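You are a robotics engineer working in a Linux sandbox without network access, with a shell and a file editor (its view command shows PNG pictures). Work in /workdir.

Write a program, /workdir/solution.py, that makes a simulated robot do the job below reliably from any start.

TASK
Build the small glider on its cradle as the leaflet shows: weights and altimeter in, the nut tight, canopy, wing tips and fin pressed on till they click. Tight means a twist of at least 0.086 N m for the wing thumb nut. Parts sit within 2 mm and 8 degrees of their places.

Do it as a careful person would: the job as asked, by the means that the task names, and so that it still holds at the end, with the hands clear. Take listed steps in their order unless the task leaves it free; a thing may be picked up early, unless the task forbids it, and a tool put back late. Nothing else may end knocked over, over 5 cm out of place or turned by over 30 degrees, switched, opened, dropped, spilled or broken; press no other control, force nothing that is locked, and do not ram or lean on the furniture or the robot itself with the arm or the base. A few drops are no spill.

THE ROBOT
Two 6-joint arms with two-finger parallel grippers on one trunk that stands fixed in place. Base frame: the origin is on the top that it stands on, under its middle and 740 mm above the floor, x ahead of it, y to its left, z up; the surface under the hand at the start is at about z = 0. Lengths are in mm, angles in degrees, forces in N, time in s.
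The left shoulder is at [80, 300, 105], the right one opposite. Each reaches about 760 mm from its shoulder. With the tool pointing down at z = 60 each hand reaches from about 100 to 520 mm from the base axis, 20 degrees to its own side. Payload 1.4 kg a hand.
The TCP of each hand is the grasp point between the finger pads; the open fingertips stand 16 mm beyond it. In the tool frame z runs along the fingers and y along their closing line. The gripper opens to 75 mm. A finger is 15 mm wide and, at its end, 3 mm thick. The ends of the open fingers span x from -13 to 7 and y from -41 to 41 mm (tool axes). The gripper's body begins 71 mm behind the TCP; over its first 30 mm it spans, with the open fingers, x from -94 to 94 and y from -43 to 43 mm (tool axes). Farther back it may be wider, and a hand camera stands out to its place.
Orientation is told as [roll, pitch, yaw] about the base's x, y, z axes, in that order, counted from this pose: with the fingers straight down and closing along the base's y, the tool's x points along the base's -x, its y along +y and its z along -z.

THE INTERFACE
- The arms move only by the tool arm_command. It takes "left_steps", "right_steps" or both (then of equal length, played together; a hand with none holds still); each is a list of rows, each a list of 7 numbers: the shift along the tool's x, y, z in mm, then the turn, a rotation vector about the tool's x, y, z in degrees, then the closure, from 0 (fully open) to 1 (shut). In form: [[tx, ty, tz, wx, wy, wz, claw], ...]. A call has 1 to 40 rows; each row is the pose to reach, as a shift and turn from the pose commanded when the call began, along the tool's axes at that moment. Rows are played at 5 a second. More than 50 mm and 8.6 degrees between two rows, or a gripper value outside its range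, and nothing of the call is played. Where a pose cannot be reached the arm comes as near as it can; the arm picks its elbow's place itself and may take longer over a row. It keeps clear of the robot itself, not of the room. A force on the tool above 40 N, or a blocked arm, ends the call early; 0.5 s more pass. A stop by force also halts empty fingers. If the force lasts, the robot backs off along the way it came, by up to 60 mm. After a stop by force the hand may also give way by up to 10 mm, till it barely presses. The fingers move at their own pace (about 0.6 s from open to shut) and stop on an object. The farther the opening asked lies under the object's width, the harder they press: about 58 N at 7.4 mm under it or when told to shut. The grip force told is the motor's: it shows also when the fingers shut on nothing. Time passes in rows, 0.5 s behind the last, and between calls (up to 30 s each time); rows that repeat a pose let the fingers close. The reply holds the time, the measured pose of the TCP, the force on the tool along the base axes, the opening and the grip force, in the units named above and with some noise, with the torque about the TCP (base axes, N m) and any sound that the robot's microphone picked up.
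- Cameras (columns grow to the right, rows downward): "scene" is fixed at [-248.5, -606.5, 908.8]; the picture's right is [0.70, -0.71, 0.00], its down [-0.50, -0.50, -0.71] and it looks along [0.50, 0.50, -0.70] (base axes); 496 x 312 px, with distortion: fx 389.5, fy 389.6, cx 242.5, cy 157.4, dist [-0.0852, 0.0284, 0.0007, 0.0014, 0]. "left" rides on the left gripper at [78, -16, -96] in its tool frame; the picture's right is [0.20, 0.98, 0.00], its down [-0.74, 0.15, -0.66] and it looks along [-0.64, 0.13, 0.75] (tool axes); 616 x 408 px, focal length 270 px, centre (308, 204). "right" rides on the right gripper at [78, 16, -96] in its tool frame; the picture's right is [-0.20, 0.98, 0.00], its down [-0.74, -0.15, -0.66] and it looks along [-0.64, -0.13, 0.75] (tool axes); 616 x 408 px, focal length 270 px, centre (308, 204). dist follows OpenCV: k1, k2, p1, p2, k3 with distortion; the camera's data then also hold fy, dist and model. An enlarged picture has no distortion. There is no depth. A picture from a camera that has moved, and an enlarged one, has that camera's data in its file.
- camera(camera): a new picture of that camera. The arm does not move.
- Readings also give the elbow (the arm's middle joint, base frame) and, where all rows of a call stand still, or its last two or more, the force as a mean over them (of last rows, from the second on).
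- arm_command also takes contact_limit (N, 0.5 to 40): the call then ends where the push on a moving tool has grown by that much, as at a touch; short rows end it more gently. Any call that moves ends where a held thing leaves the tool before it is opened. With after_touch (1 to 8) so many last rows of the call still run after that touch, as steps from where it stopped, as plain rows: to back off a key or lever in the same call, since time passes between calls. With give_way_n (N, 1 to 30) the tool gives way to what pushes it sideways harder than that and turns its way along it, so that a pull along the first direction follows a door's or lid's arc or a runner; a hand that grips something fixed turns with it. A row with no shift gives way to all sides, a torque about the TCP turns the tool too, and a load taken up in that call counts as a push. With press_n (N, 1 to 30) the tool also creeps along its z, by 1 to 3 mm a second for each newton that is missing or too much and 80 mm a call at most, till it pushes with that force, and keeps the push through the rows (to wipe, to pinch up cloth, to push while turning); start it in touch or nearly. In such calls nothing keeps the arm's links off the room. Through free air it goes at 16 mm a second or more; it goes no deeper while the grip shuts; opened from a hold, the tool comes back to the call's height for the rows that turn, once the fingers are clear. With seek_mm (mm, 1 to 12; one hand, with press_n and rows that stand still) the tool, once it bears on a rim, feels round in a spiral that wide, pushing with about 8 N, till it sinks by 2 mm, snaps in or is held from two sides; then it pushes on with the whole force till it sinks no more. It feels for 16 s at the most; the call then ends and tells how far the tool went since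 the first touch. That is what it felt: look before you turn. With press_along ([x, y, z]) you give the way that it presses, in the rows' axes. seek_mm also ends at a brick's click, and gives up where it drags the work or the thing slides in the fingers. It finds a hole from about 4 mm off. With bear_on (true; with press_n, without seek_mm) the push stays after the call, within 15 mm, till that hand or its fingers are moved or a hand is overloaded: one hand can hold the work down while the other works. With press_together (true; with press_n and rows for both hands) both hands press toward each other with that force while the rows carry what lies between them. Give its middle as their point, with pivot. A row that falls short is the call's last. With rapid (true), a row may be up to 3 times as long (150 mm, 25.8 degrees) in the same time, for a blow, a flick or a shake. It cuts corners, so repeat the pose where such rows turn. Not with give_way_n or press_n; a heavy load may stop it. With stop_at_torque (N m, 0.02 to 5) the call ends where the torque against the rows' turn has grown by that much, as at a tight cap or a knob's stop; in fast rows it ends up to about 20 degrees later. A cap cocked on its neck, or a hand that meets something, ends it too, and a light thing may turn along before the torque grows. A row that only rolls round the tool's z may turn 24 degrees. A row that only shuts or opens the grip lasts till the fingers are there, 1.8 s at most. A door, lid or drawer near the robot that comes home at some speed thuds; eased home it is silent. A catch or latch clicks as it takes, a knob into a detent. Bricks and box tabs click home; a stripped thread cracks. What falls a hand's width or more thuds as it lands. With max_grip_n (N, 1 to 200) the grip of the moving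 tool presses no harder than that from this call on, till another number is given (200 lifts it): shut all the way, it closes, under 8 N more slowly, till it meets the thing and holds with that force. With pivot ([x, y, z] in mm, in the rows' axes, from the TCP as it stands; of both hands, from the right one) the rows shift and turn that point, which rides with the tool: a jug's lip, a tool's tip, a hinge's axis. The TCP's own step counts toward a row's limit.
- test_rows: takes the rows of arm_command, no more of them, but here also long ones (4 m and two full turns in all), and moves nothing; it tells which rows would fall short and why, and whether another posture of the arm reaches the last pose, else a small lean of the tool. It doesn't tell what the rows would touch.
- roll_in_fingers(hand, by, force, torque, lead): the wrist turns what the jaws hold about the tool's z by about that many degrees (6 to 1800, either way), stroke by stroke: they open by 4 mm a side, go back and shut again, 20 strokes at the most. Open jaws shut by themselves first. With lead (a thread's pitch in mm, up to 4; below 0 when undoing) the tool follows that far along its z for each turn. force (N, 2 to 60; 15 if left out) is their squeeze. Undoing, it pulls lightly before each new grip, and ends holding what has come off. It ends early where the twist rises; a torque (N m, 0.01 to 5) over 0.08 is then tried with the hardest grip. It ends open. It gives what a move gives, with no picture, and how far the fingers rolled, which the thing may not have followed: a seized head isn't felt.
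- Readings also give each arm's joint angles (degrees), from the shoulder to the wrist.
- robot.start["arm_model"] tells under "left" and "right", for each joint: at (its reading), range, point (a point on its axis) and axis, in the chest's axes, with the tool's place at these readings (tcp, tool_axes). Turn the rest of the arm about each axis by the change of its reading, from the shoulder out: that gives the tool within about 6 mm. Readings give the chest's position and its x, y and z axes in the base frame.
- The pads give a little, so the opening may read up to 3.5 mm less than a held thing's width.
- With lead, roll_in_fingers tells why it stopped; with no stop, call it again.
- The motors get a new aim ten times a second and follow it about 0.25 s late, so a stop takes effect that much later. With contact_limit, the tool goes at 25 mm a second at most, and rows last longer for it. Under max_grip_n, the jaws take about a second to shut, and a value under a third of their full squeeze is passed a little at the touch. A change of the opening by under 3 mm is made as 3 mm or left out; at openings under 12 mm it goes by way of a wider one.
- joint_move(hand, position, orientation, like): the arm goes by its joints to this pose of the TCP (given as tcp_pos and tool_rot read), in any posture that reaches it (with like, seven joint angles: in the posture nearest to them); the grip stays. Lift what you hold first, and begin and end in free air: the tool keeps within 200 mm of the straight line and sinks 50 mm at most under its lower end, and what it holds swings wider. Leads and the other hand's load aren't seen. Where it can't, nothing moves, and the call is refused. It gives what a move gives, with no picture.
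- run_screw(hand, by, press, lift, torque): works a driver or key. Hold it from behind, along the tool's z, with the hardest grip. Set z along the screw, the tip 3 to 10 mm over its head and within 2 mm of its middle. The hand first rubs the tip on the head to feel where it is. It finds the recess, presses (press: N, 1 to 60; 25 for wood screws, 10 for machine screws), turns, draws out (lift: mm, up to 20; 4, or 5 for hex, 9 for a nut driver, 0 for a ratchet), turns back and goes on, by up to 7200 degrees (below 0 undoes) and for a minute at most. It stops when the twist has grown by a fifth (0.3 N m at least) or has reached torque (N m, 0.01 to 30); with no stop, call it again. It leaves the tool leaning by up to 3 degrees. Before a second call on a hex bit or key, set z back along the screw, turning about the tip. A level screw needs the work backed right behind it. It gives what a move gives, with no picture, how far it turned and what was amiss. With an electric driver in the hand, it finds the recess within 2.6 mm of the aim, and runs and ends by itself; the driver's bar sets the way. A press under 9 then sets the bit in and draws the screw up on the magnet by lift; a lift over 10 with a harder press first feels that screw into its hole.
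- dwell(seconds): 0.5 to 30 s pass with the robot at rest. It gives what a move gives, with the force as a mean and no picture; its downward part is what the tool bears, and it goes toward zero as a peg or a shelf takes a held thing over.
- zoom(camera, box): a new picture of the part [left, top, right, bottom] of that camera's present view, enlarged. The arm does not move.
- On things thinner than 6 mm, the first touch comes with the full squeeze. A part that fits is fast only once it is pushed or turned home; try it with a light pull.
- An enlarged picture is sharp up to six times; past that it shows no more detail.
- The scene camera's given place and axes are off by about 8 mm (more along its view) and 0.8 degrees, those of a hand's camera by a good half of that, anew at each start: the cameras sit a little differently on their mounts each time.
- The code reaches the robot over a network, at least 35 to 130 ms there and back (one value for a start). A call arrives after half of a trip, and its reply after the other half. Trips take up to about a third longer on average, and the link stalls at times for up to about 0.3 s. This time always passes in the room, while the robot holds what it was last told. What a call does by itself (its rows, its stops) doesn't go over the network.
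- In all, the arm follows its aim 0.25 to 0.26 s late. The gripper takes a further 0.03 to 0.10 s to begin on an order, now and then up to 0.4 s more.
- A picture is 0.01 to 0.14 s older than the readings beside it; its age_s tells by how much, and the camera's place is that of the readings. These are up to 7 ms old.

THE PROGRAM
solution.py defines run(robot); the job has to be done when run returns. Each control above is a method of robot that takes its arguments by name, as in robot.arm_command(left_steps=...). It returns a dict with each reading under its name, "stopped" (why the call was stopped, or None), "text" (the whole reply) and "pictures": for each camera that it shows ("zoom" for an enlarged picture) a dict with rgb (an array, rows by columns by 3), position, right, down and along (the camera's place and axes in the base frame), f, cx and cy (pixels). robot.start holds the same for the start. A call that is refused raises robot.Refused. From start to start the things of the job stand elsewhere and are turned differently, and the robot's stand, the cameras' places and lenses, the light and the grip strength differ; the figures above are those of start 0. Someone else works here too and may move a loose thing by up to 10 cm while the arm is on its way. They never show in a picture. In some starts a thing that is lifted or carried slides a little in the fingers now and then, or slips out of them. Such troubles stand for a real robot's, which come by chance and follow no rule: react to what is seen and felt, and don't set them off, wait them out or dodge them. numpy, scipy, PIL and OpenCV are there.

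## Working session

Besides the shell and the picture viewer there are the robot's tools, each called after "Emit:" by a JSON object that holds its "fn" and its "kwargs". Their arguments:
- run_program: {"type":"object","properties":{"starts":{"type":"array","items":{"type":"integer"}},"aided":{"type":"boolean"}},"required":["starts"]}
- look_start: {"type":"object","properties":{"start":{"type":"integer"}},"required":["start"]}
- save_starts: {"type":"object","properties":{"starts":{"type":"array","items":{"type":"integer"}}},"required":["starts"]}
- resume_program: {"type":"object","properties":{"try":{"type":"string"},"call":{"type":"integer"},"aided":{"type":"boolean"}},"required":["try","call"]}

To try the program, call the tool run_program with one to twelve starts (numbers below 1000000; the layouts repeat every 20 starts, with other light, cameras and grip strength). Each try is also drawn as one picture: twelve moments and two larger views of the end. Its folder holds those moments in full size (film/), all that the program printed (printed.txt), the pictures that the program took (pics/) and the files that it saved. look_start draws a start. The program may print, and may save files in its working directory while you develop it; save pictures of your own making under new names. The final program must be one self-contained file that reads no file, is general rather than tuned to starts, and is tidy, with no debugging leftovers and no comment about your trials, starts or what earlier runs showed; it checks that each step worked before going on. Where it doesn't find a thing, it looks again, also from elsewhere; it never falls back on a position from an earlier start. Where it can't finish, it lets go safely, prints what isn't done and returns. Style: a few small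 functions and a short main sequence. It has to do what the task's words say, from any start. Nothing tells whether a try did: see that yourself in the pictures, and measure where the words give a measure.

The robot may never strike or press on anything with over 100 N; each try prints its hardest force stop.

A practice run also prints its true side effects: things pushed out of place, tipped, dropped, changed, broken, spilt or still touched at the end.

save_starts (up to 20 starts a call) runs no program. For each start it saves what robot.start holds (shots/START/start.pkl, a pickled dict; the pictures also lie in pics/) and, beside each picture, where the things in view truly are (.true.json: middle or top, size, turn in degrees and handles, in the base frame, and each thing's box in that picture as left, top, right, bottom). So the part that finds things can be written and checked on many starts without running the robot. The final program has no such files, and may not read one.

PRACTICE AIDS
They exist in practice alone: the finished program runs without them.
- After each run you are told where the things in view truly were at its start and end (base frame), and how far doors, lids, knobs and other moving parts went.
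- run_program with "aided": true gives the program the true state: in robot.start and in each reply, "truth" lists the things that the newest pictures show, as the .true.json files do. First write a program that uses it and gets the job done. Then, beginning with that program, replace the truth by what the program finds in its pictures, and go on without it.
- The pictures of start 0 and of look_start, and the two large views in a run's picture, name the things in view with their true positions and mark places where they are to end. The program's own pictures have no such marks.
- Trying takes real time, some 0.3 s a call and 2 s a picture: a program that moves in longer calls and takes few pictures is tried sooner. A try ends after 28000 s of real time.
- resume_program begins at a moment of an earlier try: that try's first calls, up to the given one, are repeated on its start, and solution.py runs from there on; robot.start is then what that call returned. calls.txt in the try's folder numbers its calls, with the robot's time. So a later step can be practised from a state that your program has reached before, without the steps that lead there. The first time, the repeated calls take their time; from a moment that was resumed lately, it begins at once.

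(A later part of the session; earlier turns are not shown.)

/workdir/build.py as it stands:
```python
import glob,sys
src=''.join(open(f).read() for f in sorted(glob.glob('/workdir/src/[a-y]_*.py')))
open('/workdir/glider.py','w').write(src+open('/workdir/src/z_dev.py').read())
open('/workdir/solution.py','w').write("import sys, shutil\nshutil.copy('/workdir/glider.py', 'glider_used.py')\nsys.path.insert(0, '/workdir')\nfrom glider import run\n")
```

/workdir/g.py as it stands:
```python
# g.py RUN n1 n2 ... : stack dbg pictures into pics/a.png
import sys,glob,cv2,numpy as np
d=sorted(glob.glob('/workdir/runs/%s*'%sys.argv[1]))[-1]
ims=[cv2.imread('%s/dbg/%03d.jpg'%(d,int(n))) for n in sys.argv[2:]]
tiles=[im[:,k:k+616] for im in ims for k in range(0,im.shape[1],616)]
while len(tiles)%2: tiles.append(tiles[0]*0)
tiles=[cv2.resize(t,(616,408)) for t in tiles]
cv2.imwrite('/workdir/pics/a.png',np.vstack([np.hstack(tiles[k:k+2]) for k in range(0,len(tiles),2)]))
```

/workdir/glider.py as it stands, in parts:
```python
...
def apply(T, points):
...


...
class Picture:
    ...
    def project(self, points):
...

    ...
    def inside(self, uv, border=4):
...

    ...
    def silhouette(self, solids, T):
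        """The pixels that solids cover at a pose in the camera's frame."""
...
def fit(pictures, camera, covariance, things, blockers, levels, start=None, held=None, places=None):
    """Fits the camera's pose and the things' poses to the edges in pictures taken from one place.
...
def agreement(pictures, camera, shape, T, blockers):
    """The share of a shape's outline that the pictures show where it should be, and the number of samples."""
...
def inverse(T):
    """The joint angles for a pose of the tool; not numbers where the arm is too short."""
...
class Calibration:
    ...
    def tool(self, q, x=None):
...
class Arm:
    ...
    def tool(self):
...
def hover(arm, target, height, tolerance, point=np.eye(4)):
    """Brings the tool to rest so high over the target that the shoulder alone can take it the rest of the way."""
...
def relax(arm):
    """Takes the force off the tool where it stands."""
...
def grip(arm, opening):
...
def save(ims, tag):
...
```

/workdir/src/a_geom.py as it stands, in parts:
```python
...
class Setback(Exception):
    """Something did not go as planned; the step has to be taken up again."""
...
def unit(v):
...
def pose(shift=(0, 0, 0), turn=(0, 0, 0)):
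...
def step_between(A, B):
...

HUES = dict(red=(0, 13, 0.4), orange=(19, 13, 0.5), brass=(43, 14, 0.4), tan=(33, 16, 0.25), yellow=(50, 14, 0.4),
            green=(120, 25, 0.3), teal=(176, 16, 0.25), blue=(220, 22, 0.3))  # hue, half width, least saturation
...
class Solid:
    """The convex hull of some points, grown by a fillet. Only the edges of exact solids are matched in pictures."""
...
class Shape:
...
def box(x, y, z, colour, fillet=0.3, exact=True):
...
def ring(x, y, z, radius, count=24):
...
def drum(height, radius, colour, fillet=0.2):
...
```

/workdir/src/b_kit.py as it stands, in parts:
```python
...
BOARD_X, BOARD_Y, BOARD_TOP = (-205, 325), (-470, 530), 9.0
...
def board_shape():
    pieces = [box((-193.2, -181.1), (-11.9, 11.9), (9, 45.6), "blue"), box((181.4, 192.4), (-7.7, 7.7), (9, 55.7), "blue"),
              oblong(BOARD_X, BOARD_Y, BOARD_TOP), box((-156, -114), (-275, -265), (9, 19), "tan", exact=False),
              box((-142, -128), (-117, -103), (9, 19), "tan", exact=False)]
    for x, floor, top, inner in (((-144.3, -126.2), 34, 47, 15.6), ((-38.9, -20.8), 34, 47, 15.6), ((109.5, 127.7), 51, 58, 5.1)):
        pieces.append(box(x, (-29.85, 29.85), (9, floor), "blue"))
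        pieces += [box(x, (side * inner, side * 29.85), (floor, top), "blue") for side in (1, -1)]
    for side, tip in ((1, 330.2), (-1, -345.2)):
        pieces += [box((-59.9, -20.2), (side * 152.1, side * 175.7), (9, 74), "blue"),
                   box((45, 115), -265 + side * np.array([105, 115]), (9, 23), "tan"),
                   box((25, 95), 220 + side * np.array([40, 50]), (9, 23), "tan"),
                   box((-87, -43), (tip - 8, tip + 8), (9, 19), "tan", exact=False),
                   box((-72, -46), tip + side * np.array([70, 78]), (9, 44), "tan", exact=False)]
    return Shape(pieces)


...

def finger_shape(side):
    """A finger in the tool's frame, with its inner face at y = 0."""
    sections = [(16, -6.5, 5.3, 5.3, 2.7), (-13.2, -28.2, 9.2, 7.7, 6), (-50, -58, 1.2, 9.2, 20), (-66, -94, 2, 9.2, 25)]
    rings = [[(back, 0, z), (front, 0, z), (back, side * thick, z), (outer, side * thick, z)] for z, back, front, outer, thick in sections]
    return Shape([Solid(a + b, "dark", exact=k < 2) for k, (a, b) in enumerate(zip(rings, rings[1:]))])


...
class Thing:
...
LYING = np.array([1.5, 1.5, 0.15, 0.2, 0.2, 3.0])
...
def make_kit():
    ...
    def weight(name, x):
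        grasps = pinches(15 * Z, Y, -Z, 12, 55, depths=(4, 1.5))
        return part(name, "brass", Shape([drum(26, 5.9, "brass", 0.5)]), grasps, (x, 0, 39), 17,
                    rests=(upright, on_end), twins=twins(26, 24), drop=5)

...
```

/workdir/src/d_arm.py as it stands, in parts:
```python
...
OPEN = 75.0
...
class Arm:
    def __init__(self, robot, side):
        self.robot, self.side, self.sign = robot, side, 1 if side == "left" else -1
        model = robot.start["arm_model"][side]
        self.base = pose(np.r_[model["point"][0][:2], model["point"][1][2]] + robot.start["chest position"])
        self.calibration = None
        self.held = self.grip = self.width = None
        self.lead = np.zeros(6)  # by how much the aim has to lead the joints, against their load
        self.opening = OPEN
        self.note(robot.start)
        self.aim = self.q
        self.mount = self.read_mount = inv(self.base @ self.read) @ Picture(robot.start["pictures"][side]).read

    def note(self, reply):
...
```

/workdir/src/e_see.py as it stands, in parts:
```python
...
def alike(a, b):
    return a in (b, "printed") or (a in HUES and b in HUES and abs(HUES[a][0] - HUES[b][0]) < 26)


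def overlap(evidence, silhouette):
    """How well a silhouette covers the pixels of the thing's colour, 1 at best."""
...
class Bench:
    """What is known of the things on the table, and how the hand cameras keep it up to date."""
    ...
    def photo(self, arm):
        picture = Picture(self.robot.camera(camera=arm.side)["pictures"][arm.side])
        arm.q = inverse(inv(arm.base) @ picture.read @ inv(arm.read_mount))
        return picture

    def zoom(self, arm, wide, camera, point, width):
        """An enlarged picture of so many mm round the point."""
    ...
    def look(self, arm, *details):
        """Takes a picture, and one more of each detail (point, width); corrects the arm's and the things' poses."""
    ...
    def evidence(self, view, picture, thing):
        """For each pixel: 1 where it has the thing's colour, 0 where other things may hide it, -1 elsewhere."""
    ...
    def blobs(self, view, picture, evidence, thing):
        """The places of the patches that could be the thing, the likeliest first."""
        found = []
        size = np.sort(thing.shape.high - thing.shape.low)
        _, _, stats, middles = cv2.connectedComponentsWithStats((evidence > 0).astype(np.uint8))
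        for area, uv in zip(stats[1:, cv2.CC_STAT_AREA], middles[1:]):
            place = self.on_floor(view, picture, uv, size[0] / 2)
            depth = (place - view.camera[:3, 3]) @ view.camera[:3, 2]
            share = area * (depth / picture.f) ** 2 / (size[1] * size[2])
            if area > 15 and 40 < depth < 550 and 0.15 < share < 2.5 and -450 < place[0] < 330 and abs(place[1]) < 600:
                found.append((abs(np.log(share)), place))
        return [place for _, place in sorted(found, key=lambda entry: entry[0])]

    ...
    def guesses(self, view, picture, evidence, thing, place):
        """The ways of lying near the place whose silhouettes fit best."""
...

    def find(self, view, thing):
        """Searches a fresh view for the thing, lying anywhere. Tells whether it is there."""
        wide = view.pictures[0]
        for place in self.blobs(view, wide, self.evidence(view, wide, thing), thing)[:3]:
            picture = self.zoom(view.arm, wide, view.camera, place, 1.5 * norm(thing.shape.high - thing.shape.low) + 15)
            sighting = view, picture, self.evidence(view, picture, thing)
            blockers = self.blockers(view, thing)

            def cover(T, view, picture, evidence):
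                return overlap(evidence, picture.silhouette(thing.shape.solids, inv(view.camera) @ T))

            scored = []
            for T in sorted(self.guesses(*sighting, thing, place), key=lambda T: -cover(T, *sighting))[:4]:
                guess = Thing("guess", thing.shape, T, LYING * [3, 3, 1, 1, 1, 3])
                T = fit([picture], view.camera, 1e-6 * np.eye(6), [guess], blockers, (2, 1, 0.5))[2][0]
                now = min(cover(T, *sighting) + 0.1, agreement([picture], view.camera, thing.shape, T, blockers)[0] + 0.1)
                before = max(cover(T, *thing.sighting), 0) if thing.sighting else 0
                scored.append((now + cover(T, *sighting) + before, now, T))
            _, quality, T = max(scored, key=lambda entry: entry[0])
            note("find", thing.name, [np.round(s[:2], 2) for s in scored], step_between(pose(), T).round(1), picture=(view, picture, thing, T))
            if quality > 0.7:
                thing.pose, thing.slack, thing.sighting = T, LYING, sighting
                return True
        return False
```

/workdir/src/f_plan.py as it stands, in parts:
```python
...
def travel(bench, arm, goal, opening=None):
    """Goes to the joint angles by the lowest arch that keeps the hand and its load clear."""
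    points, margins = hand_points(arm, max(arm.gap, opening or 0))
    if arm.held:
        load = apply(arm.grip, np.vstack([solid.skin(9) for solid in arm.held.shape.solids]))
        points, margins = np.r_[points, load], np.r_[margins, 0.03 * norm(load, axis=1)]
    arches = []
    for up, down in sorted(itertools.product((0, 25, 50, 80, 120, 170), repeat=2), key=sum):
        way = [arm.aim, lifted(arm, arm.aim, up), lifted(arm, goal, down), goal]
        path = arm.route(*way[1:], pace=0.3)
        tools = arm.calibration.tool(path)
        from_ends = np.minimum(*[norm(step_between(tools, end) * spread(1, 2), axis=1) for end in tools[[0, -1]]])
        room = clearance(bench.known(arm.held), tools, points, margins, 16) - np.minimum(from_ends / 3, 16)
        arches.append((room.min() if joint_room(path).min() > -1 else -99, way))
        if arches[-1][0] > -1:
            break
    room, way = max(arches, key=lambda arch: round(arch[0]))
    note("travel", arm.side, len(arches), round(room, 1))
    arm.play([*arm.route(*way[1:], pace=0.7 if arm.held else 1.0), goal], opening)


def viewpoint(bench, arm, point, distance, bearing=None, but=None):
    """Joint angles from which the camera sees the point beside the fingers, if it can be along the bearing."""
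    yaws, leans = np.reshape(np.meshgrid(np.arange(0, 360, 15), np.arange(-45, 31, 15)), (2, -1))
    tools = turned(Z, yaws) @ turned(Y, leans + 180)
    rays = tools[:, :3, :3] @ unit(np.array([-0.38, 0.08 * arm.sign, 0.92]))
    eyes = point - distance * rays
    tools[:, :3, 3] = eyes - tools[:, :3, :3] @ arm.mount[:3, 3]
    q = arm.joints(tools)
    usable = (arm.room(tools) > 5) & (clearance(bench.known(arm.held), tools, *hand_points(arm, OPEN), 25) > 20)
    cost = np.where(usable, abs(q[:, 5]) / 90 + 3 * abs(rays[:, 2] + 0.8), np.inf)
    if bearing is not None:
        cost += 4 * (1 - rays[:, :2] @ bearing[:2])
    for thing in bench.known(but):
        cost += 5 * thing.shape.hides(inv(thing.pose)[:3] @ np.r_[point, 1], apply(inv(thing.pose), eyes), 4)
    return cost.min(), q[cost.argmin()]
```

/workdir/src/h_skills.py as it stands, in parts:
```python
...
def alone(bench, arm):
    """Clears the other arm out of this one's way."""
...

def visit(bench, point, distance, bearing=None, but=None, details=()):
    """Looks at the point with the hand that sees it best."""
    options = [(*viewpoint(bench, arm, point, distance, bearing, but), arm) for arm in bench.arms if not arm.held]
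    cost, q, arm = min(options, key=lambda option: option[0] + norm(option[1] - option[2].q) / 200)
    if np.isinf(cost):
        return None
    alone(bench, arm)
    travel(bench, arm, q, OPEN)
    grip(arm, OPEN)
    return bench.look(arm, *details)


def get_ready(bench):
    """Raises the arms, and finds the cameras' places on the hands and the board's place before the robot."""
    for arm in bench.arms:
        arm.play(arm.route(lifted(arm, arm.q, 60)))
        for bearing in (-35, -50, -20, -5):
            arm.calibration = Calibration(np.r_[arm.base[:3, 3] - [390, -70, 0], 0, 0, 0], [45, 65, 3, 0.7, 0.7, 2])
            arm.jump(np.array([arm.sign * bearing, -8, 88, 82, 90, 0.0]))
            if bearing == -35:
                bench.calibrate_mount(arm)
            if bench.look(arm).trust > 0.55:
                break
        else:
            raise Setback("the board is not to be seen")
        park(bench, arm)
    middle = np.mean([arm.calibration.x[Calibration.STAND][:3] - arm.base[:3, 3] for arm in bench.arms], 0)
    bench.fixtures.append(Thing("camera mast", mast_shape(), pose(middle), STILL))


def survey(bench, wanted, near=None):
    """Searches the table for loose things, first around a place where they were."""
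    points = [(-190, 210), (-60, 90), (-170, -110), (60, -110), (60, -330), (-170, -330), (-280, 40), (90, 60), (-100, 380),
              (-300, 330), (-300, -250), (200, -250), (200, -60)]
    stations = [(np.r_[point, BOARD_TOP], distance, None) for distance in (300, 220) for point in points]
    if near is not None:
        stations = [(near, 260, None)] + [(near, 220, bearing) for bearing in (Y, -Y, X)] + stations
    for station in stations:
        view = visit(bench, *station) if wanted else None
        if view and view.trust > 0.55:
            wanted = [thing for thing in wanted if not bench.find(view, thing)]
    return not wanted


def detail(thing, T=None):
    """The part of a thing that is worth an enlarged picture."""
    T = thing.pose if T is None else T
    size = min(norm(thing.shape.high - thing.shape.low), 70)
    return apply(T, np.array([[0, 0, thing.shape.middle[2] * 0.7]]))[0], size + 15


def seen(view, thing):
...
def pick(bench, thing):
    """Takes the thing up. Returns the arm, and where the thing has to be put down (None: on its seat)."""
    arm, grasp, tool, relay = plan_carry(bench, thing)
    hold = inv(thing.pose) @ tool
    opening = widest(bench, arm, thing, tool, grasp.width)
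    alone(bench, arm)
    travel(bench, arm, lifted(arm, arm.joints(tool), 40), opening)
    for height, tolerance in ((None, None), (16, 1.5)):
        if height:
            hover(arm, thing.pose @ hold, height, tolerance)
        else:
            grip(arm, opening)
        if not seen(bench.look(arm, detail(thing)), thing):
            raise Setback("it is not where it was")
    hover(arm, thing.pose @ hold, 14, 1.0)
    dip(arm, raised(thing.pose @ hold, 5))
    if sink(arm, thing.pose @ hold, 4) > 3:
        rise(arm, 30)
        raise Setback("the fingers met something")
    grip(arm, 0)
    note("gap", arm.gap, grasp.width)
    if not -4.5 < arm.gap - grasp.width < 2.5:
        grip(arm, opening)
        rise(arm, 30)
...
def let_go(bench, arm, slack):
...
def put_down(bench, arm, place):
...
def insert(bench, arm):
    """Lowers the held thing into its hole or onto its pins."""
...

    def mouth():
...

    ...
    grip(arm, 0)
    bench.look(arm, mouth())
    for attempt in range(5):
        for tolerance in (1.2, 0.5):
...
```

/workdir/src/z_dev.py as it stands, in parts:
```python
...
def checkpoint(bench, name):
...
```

```bash
cd /workdir; cat runs/014*/log.txt | cut -c1-260
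```

```text
[9]  look #1 l trust 0.92 [ 24.9 -21.1   2.    1.5  -2.3   1.2]  
[9] travel left 1 0.0
[19]  look #2 r trust 0.92 [ 26.6 -28.2  -0.3  -3.    0.1  -0.7]  
[19] travel right 1 0.0
[20] CHECKPOINT ready
[20] travel right 1 0.0
[23]  look #3 r trust 0.91 [ 1.1 -6.6 -1.  -0.7 -0.4 -0.1]  
[24] find canopy [array([1.36, 0.73]), array([0.6, 0.1]), array([0.68, 0.36]), array([0.24, 0.1 ])] [-135.9   74.9    8.7    0.    -0.   156. ] #4
[24] travel right 1 0.0
[27]  look #5 r trust 0.93 [-1.5  0.4 -1.1 -0.   0.1  0.3]  
[28] find front weight [array([1.71, 0.91]), array([1.53, 0.82]), array([-0.1,  0. ])] [-11.  289.2   8.9   0.   -0.   -0.8] #6
[29] find altimeter [array([1.97, 1.03]), array([1.91, 1.  ]), array([0.84, 0.1 ]), array([0.74, 0.1 ])] [-69.4 258.   20.  -54.1  77.7  54.1] #7
[29] travel right 1 0.0
[32]  look #8 r trust 0.92 [-0.2 -1.1  0.8 -0.2  0.3 -0.1]  
[33] find rear weight [array([-1.02, -0.46]), array([-1.03, -0.46]), array([-1.36, -0.63])] [-210.5 -143.9    5.8  -52.4   78.5   52.4] #9
[34] find nut [array([1.53, 0.81])] [ -15.9 -305.     9.     0.    -0.     2.4] #10
[34] travel right 1 0.0
[37]  look #11 r trust 0.91 [-0.8  1.1 -1.2  0.1 -0.   0.3]  
[37] travel right 1 0.0
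[40]  look #12 r trust 0.90 [ 1.3 -3.2 -0.5 -0.1  0.3 -0.8]  
[41] find rear weight [array([-1.03, -0.46]), array([-0.95, -0.43]), array([-1.58, -0.74])] [-200.2  -59.1    5.8  -85.4   57.2   85.4] #13
[41] travel right 1 0.0
[42] travel left 1 0.0
[45]  look #14 l trust 0.92 [-0.4 -0.8 -1.2  0.3  0.1  0.1]  
[46] find rear weight [array([-1.71, -0.81]), array([-1.74, -0.82]), array([-1.8 , -0.85])] [ 183.7 -516.4    5.8  -83.8   58.6   83.8] #15
[46] travel left 1 0.0
[49]  look #16 l trust 0.91 [ 5.6  0.1 -1.1 -0.9 -1.  -0.2] altim:0.31/19 
[50] find rear weight [array([-0.59, -0.25]), array([-1.32, -0.61]), array([-0.7, -0.3])] [-209.7  479.7    5.8  -54.4   77.6   54.4] #17
[50] travel left 1 0.0
[51] travel right 1 0.0
[55]  look #18 r trust 0.76 [ 1.3 -0.6 -0.7  0.3 -0.2 -0.1]  
[56] find rear weight [array([0.38, 0.1 ]), array([0.1, 0.1]), array([-0.56, -0.23])] [186.6 555.9   5.8 -37.5  84.2  37.5] #19
[56] travel right 1 0.0
[58] travel left 1 0.0
[62]  look #20 l trust 0.85 [ 1.5  1.7 -2.1  0.4 -0.3  0.7] nut:0.52/16 
[63] find rear weight [array([-1.09, -0.5 ]), array([-1.34, -0.62]), array([-1.57, -0.74])] [  70.6 -537.5    5.8  -97.2   45.8   97.3] #21
[63] travel left 1 0.0
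[65] travel right 1 0.0
[68]  look #22 r trust 0.93 [ 0.4 -1.9  0.1  0.   0.   0.3]  
[68] travel right 1 0.0
[71]  look #23 r trust 0.92 [ 1.5 -1.5 -0.9  0.   0.  -0.2]  
[72] find rear weight [array([-1.32, -0.61]), array([-1.34, -0.62]), array([-1.55, -0.73])] [-209.6  126.7    5.8  -67.3   70.6   67.3] #24
[72] travel right 1 0.0
[75]  look #25 r trust 0.92 [-2.8  0.5 -0.7 -0.3  0.   0.4] canop:0.69/37 
[75] travel right 1 0.0
[78]  look #26 r trust 0.93 [ 1.  -1.4 -0.1 -0.1  0.1 -0.2]  
[79] find rear weight [array([-1.13, -0.51]), array([-1.15, -0.53]), array([-1.34, -0.62])] [-210.4 -115.9    5.8  -52.7   78.4   52.7] #27
[79] travel right 2 0.0
[82]  look #28 r trust 0.85 [ 0.1 -0.1 -0.9  0.1 -0.2  0.3]  
[82] travel right 7 0.0
[85]  look #29 r trust 0.80 [ 2.3 -1.8 -2.2 -0.4 -0.5 -0.1]  
[86] find rear weight [array([1.  , 0.55]), array([-0.44, -0.17]), array([-0.4 , -0.15])] [-213.8   41.    -0.1   -0.    -0.    -1.9] #30
[86] travel right 5 0.0
[89]  look #31 r trust 0.92 [-2.1  0.2 -0.7  0.   0.   0.3]  
[89] travel right 1 0.0
[90] travel left 1 0.7
[93]  look #32 l trust 0.90 [ 1.6  0.6 -0.9 -0.2  0.2 -0.6] altim:0.53/16 
[93] travel left 1 0.6
[94] travel right 1 0.0
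[97]  look #33 r trust 0.89 [ 3.3 -3.8  0.3  0.  -0.3 -0.5]  
[97] CHECKPOINT survey
[97] front weight (array([-11.5, 289.6,  21.9]), array([ 0., -0., -1.]))
[97] rear weight None
[97] altimeter (array([-64.9, 270.2,  20. ]), array([-54.,  78.,  54.]))
[97] canopy (array([-137.6,   75.1,   19.7]), array([ -0.,   0., 159.]))
[97] wing (array([  80.5, -265.3,   28.7]), array([-0.,  1., -0.]))
[97] washer (array([-135.5, -109.7,   21.6]), array([ 0.,  0., -0.]))
[97] nut (array([ -16.1, -304.9,   14.9]), array([ 0., -0.,  3.]))
[97] green wing tip (array([-64.1, 371.9,  38.3]), array([-0.,  0.,  0.]))
[97] red wing tip (array([ -66.2, -386.5,   38.5]), array([-0., -0., -0.]))
[97] tailplane (array([ 60.8, 219.7,  24.3]), array([-0., -0., -1.]))
[97] fin (array([-132.2, -270. ,   52.8]), array([-0.,  0., -1.]))
[97] [  -0.    -0.2   -0.    -0.3   -1.6   -0.7    0.8    1.1    0.     0.6 -305.9  348.   103.7    0.2   -1.    -0.    -0.3   -0.5    0.1   -0.4   -0.2    0.    -0.3    0.2    0.5    0.     0.1    0.1] [ 72.9  -9.2 -92.5]
[97] [   0.3   -0.5    0.     2.8    2.1    0.4    0.7   -0.7    0.9    1.7 -293.8 -247.   103.    -0.    -0.3    0.1    0.1    1.    -0.6    0.3   -0.7   -0.    -0.4   -1.3   -0.3   -0.1   -0.2    0.1] [  81.8   11.3 -103.5]
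```

```bash
cd /workdir; python g.py 014 1 2 3 4 5 6 7 30
```

```text
(no output)
```

View /workdir/pics/a.png

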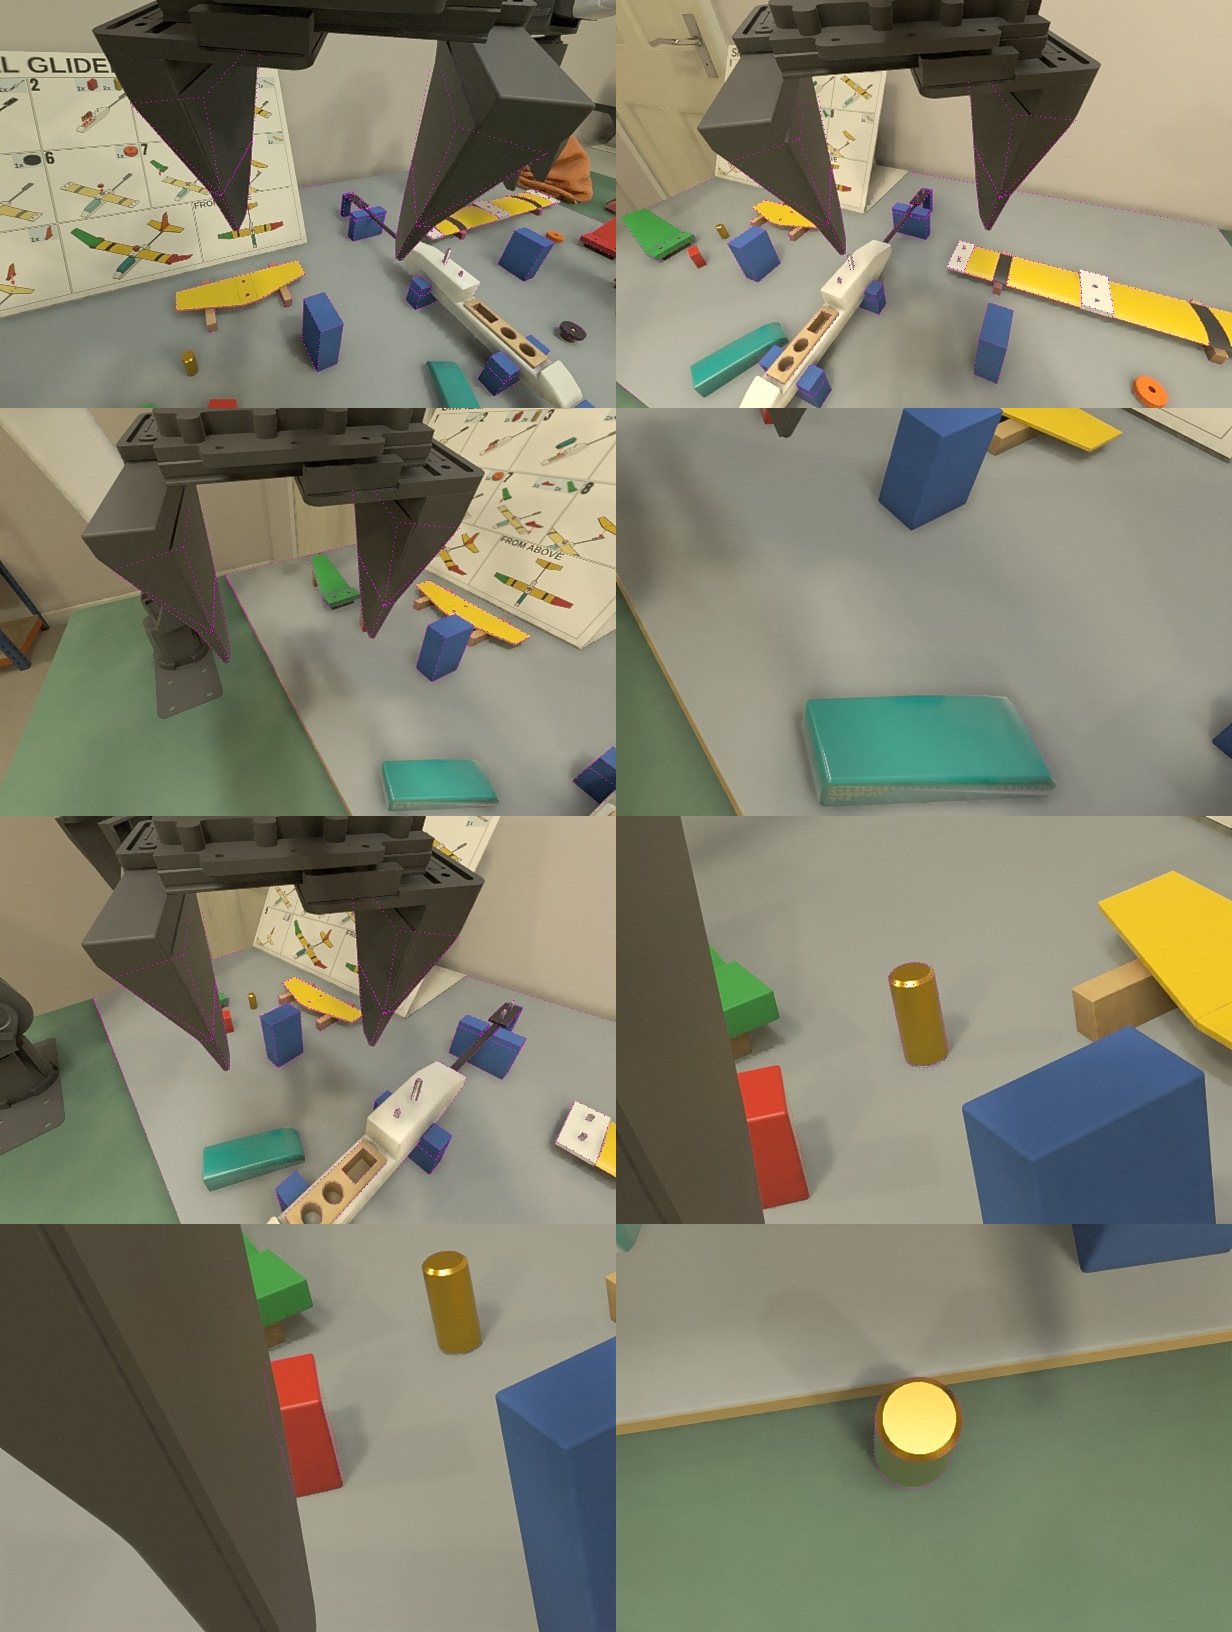

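```bash
cd /workdir; cat > rec.py <<'E'
import pickle,glob
def load(run):
    d=sorted(glob.glob('/workdir/runs/%s*'%run))[-1]; f=open(d+'/rec.pkl','rb'); out=[]
    try:
        while True: out.append(pickle.load(f))
    except EOFError: return out
E
cat > t.py <<'E'
from glider import *
import rec
R=rec.load('014'); w=Picture(R[85][2]['pictures']['right']); p=Picture(R[86][2]['pictures']['zoom'],w.grey); print(w.grey)
sm=cv2.GaussianBlur(p.rgb.astype(np.float32),(0,0),1.5)[::-1,::-1]/w.grey
h=cv2.cvtColor(np.ascontiguousarray(sm),cv2.COLOR_RGB2HSV)
for x,y in ((303,195),(303,245),(280,235),(325,235),(300,258),(263,195),(303,158),(400,300),(450,133),(100,187),(240,220),(400,60)): print((x,y),h[y,x].round(2))
E
python t.py; python - <<'E'
from PIL import Image
im=Image.new('RGB',(1240,624))
for k in range(20): im.paste(Image.open(f'/workdir/shots/{k}/pics/000_scene.png').resize((248,156)),((k%5)*248,(k//5)*156))
im.save('/workdir/pics/a.png')
E
```

```text
[109.45 128.18  95.14]
(303, 195) [35.05  0.56  2.33]
(303, 245) [54.06  0.34  0.61]
(280, 235) [47.92  0.4   0.62]
(325, 235) [45.2   0.39  0.68]
(300, 258) [58.2  0.3  0.6]
(263, 195) [32.36  0.89  0.96]
(303, 158) [31.73  0.71  1.82]
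(400, 300) [136.34   0.03   0.88]
(450, 133) [22.01  0.48  1.19]
(100, 187) [23.58  0.52  1.26]
(240, 220) [57.58  0.04  0.57]
(400, 60) [331.82   0.18   0.85]
```

View /workdir/pics/a.png

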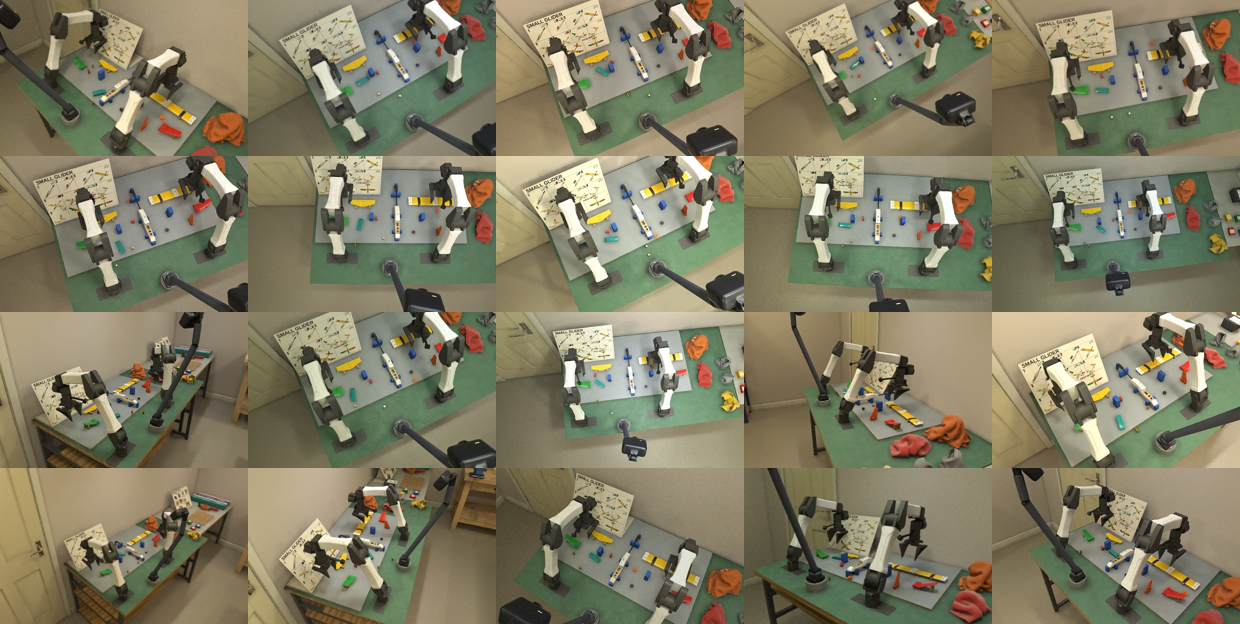

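```bash
cd /workdir; cat > t.py <<'E'
from glider import *
import rec
R=rec.load('014'); b,_,_=pickle.load(open(glob.glob('runs/014*/cp_survey.pkl')[0] if (glob:=__import__('glob')) else '','rb'))
for i,(n,kw,r) in enumerate(R[1:],1):
    if n=='camera':
        arm=b.arms[kw['camera']=='right']; p=Picture(r['pictures'][arm.side]); q=inverse(inv(arm.base) @ p.read @ inv(arm.read_mount)); cam=arm.calibration.tool(q)@arm.mount
        pts=np.array([(x,y,9) for x in range(-190,120,20) for y in range(-450,520,20)]); s=apply(inv(cam),pts); uv=p.project(s); ok=p.inside(uv)&(s[:,2]>50)
        px=p.rgb[uv[ok,1].astype(int),uv[ok,0].astype(int)].astype(float); m=np.percentile(px,60,axis=0)
        print(i,arm.side[0],p.grey.round(),m,(m/m[1]).round(2),ok.sum(), p.rgb.mean().round())
E
python t.py
```

```text
4 l [148. 143. 123.] [128.  130.  109.8] [0.98 1.   0.84] 494 104.0
6 l [136. 133. 114.] [120. 122. 102.] [0.98 1.   0.84] 493 95.0
8 l [140. 137. 118.] [122. 123. 103.] [0.99 1.   0.84] 494 98.0
9 l [138. 134. 116.] [120. 121. 102.] [0.99 1.   0.84] 495 96.0
14 r [161. 155. 127.] [142.  139.6 115. ] [1.02 1.   0.82] 532 117.0
16 r [158. 153. 126.] [141.6 139.  114. ] [1.02 1.   0.82] 532 114.0
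18 r [153. 147. 122.] [137. 135. 110.] [1.01 1.   0.81] 532 108.0
19 r [162. 157. 130.] [145. 143. 118.] [1.01 1.   0.83] 532 115.0
23 r [130. 128. 110.] [120. 121. 101.] [0.99 1.   0.83] 380 94.0
27 r [140. 137. 115.] [131. 129. 106.] [1.02 1.   0.82] 459 99.0
32 r [150. 147. 127.] [143. 140. 119.] [1.02 1.   0.85] 693 104.0
37 r [166. 155. 125.] [152.  146.  112.4] [1.04 1.   0.77] 280 115.0
40 r [124. 121.  97.] [128. 125. 106.] [1.02 1.   0.85] 457 82.0
45 l [145. 136. 117.] [127.  131.   94.4] [0.97 1.   0.72] 240 99.0
49 l [138. 134. 111.] [125. 131. 111.] [0.95 1.   0.85] 360 94.0
55 r [112. 108.  81.] [112. 115.  95.] [0.97 1.   0.83] 171 72.0
62 l [124. 120. 100.] [119. 116. 104.] [1.03 1.   0.9 ] 191 81.0
68 r [175. 158. 127.] [157. 148.  96.] [1.06 1.   0.65] 46 119.0
71 r [133. 130. 114.] [122. 121.  99.] [1.01 1.   0.82] 332 96.0
75 r [138. 135. 112.] [130.  127.4 104. ] [1.02 1.   0.82] 425 99.0
78 r [143. 140. 122.] [130.  127.2 105.2] [1.02 1.   0.83] 643 103.0
82 r [166. 150. 121.] [144.8 136.  102. ] [1.06 1.   0.75] 164 110.0
85 r [109. 128.  95.] [117.  111.8  97.6] [1.05 1.   0.87] 269 94.0
89 r [144. 141. 118.] [134. 131. 107.] [1.02 1.   0.82] 206 101.0
93 l [120. 119. 102.] [112. 116.  91.] [0.97 1.   0.78] 252 88.0
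97 r [163. 155. 129.] [153. 151. 132.] [1.01 1.   0.87] 56 117.0
```

```bash
cd /workdir; python - <<'E'
def sub(p,*pairs):
    p='/workdir/src/'+p; s=open(p).read()
    for a,b in pairs:
        assert a in s,(p,a); s=s.replace(a,b)
    open(p,'w').write(s)
open('/workdir/ed.py','w').write('''def sub(p,*pairs):
    p='/workdir/src/'+p; s=open(p).read()
    for a,b in pairs:
        assert a in s,(p,a); s=s.replace(a,b)
    open(p,'w').write(s)
def cut(p,start,end,new):
    p='/workdir/src/'+p; s=open(p).read(); i=s.index(start); j=s.index(end,i) if end else len(s)
    open(p,'w').write(s[:i]+new+s[j:])
''')
from ed import *
sub('a_geom.py',("brass=(43, 14, 0.4)","brass=(62, 34, 0.3)"))
sub('b_kit.py',("""    for x, floor, top, inner in""","""    pieces += [box((x - 0.5, x + 0.5), BOARD_Y, (0, BOARD_TOP), "tan", exact=False) for x in BOARD_X]
    pieces += [box(BOARD_X, (y - 0.5, y + 0.5), (0, BOARD_TOP), "tan", exact=False) for y in BOARD_Y]
    for x, floor, top, inner in"""),
 ('''Shape([drum(26, 5.9, "brass", 0.5)])''','''weight_shape()'''),
 ('''def finger_shape(side):''','''def weight_shape():
    return Shape([Solid(np.vstack([ring(0, 0, z, r) for z, r in ((0, 4.9), (1, 5.9), (25, 5.9), (26, 4.9))]), "brass")])


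def finger_shape(side):'''))
sub('d_arm.py',("        self.calibration = None\n","        self.calibration = self.grey = None\n"))
sub('e_see.py',("""abs(HUES[a][0] - HUES[b][0]) < 26)""","""abs(HUES[a][0] - HUES[b][0]) < HUES[a][1] + HUES[b][1] + 2)"""),
 ("""["pictures"][arm.side])
""","""["pictures"][arm.side], arm.grey)
        arm.grey = picture.grey
"""),
 ("-450 < place[0] < 330 and abs(place[1]) < 600","-450 < place[0] < 330 and -500 < place[1] < 600"))
cut('e_see.py',"    def find(self, view, thing):",None,'''    def find(self, view, thing):
        """Searches a fresh view for the thing, lying anywhere. Tells how sure the find is, from 0 to 1."""
        wide = view.pictures[0]
        blockers = self.blockers(view, thing)

        def cover(T, view, picture, evidence):
            return overlap(evidence, picture.silhouette(thing.shape.solids, inv(view.camera) @ T))

        for place in self.blobs(view, wide, self.evidence(view, wide, thing), thing)[:3]:
            picture = self.zoom(view.arm, wide, view.camera, place, 1.3 * norm(thing.shape.high - thing.shape.low) + 15)
            sighting = view, picture, self.evidence(view, picture, thing)
            scored = []
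            for T in sorted(self.guesses(*sighting, thing, place), key=lambda T: -cover(T, *sighting))[:4]:
                guess = Thing("guess", thing.shape, T, LYING * [3, 3, 1, 1, 1, 3])
                T = fit([picture], view.camera, 1e-6 * np.eye(6), [guess], blockers, (2, 1, 0.5))[2][0]
                share, count = agreement([picture], view.camera, thing.shape, T, blockers)
                shown = count / max(agreement([picture], view.camera, thing.shape, T, [])[1], 1)
                now = (cover(T, *sighting) + share) / 2
                before = max(cover(T, *thing.sighting), 0) if thing.sighting else 0
                scored.append((now + before / 2, now, shown, T))
            _, quality, shown, T = max(scored, key=lambda entry: entry[0])
            note("find", thing.name, [np.round(s[:3], 2).tolist() for s in scored], step_between(pose(), T).round(1), picture=(view, picture, thing, T))
            if quality > 0.45:
                thing.pose, thing.slack, thing.sighting = T, LYING, sighting
                return min(quality, shown)
        return 0.0


''')
cut('h_skills.py',"def survey(","def detail(",'''def inspect(bench, thing):
    """Takes a close look at a loose thing from its side, to be sure how it lies. Forgets it if it is not there."""
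    place, side = thing.middle, thing.pose[:3, 1]
    bearings = [[None], [side, -side]][len(thing.twins) == 1], [X, Y], [-Y, -X], [Y], [-Y]
    for choices in bearings:
        view = visit(bench, place, 210, choices, thing)
        thing.pose = None
        if view and view.trust > 0.55 and bench.find(view, thing) > 0.7:
            return True
    thing.pose = thing.sighting = None
    return False


def survey(bench, wanted):
    """Searches the table for loose things, first where they were last seen."""
    points = [(-150, 80), (-150, 280), (-150, -120), (40, -100), (20, -330), (60, 100), (-280, 0), (-170, -330), (-300, 200),
              (-300, -200), (200, -250), (200, -60), (-60, 420)]
    for distance, bearings in ((290, [None]), (220, [Y, -Y])):
        for point in points:
            view = visit(bench, np.r_[point, BOARD_TOP], distance, bearings)
            spotted = [thing for thing in wanted if view and view.trust > 0.55 and bench.find(view, thing)]
            wanted = [thing for thing in wanted if not (thing in spotted and inspect(bench, thing))]
            if not wanted:
                return True
    return False


''')
cut('h_skills.py',"def visit(","def get_ready(",'''def visit(bench, point, distance, bearings=(None,), but=None, details=()):
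    """Looks at the point with the hand that sees it best, if it can be along one of the bearings."""
    options = [(*viewpoint(bench, arm, point, distance, bearing, but), arm) for arm in bench.arms for bearing in bearings if not arm.held]
    cost, q, arm = min(options, key=lambda option: option[0] + np.nan_to_num(norm(option[1] - option[2].q)) / 200)
    if np.isinf(cost):
        return None
    alone(bench, arm)
    travel(bench, arm, q, OPEN)
    return bench.look(arm, *details)


''')
sub('f_plan.py',("unit(np.array([-0.38, 0.08 * arm.sign, 0.92]))","unit(np.array([-0.3, 0.08 * arm.sign, 0.95]))"),
 ("pace=0.7 if arm.held else 1.0), goal], opening)","pace=0.7 if arm.held else 1.0), goal, goal, goal], opening)"))
sub('h_skills.py',("""    for height, tolerance in ((None, None), (16, 1.5)):
        if height:
            hover(arm, thing.pose @ hold, height, tolerance)
        else:
            grip(arm, opening)
        if not seen(bench.look(arm, detail(thing)), thing):
            raise Setback("it is not where it was")
    hover(arm, thing.pose @ hold, 14, 1.0)
""","""    for tolerance in (2.0, 1.0):
        if not seen(bench.look(arm, detail(thing)), thing):
            raise Setback("it is not where it was")
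        hover(arm, thing.pose @ hold, 18, tolerance)
"""),("""    grip(arm, 0)
    bench.look(arm)
""","""    bench.look(arm)
"""),("""    grip(arm, 0)
    bench.look(arm, mouth())
""","""    bench.look(arm, mouth())
"""))
E
cat > src/i_main.py <<'E'
def carry(bench, thing):
    for leg in range(4):
        arm, relay = pick(bench, thing)
        checkpoint(bench, 'held%d_%d' % (bench.parts.index(thing), leg))
        if relay is None:
            return arm
        put_down(bench, arm, relay)
        inspect(bench, thing)


def run(robot):
    bench = Bench(robot)
    get_ready(bench)
    checkpoint(bench, 'ready')
    survey(bench, [thing for thing in bench.parts if thing.pose is None])
    checkpoint(bench, 'survey')
    for thing in bench.parts[:3]:
        arm = carry(bench, thing)
        insert(bench, arm)
        checkpoint(bench, 'in%d' % bench.parts.index(thing))
        relax(arm)
        let_go(bench, arm, np.array([0.5, 0.5, 4, 1, 1, 2]))
        thing.pose = thing.goal
        bench.look(arm, detail(thing))
        note('seated', step_between(thing.goal, thing.pose))
        checkpoint(bench, 'done%d' % bench.parts.index(thing))
E
python build.py
```

```text
(no output)
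```

Emit:
{"fn": "run_program", "kwargs": {"starts": [0]}}

```text
start 0: the program ran to its end; ended at 250 s after 174 calls; force stops 0; side effects: none; picture: runs/015_start0/film.png
truly, at the start (base frame, mm): brass nose weight middle [149.0, -9.0, 13.0], turned 120.0 degrees; brass nose weight middle [352.0, 239.0, 22.0], turned 31.0 degrees; altimeter middle [297.0, 216.0, 22.0], turned 158.0 degrees; yellow wing middle [443.0, -315.0, 29.0], turned -90.0 degrees; black wing washer middle [228.0, -160.0, 22.0], turned -90.0 degrees; tailplane middle [423.0, 170.0, 25.0], turned -90.0 degrees; teal canopy middle [225.0, 24.0, 20.0], turned 65.0 degrees; wing thumb nut middle [347.0, -355.0, 16.0], turned 64.0 degrees; green wing tip middle [298.0, 322.0, 38.0], turned -90.0 degrees; red wing tip middle [298.0, -437.0, 38.0], turned -90.0 degrees; orange fin middle [231.0, -320.0, 53.0], turned -90.0 degrees; small glider leaflet middle [589.0, 265.0, 142.0], turned -90.0 degrees; white fuselage middle [363.0, -50.0, 65.0], turned -90.0 degrees; glider rigging board middle [423.0, -20.0, 37.0], turned -90.0 degrees; orange t-shirt middle [522.0, -640.0, 35.0], its own corners (two of the hem, then the upper outer ends) [[441.0, -635.0, 2.0], [517.0, -617.0, 1.0], [538.0, -738.0, 1.0], [461.0, -567.0, 3.0]], the middle of its top edge [614.0, -693.0, 2.0], 17% lying open; red terry cloth middle [277.0, -647.0, 20.0], its own corners [[267.0, -621.0, 3.0], [381.0, -622.0, 3.0], [390.0, -650.0, 3.0], [195.0, -580.0, 3.0]], 26% lying open
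truly, at the end (base frame, mm): brass nose weight middle [226.0, -50.0, 53.0], turned 63.0 degrees; brass nose weight middle [244.0, -50.0, 53.0], turned 77.0 degrees; altimeter middle [269.0, -50.0, 53.0], turned -91.0 degrees; yellow wing middle [443.0, -315.0, 29.0], turned -90.0 degrees; black wing washer middle [228.0, -160.0, 22.0], turned -90.0 degrees; tailplane middle [423.0, 170.0, 25.0], turned -90.0 degrees; teal canopy middle [225.0, 24.0, 20.0], turned 65.0 degrees; wing thumb nut middle [347.0, -355.0, 16.0], turned 64.0 degrees; green wing tip middle [298.0, 322.0, 38.0], turned -90.0 degrees; red wing tip middle [298.0, -437.0, 38.0], turned -90.0 degrees; orange fin middle [231.0, -320.0, 53.0], turned -90.0 degrees; white fuselage middle [363.0, -50.0, 65.0], turned -90.0 degrees; glider rigging board middle [423.0, -20.0, 37.0], turned -90.0 degrees; red terry cloth middle [277.0, -647.0, 20.0], its own corners [[267.0, -621.0, 3.0], [381.0, -622.0, 3.0], [390.0, -650.0, 3.0], [195.0, -580.0, 3.0]], 26% lying open; orange t-shirt middle [522.0, -640.0, 35.0], its own corners (two of the hem, then the upper outer ends) [[441.0, -635.0, 2.0], [517.0, -617.0, 1.0], [538.0, -738.0, 1.0], [461.0, -567.0, 3.0]], the middle of its top edge [614.0, -693.0, 2.0], 17% lying open; small glider leaflet middle [589.0, 265.0, 142.0], turned -90.0 degrees
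real 216 s, cpu 21 s
```

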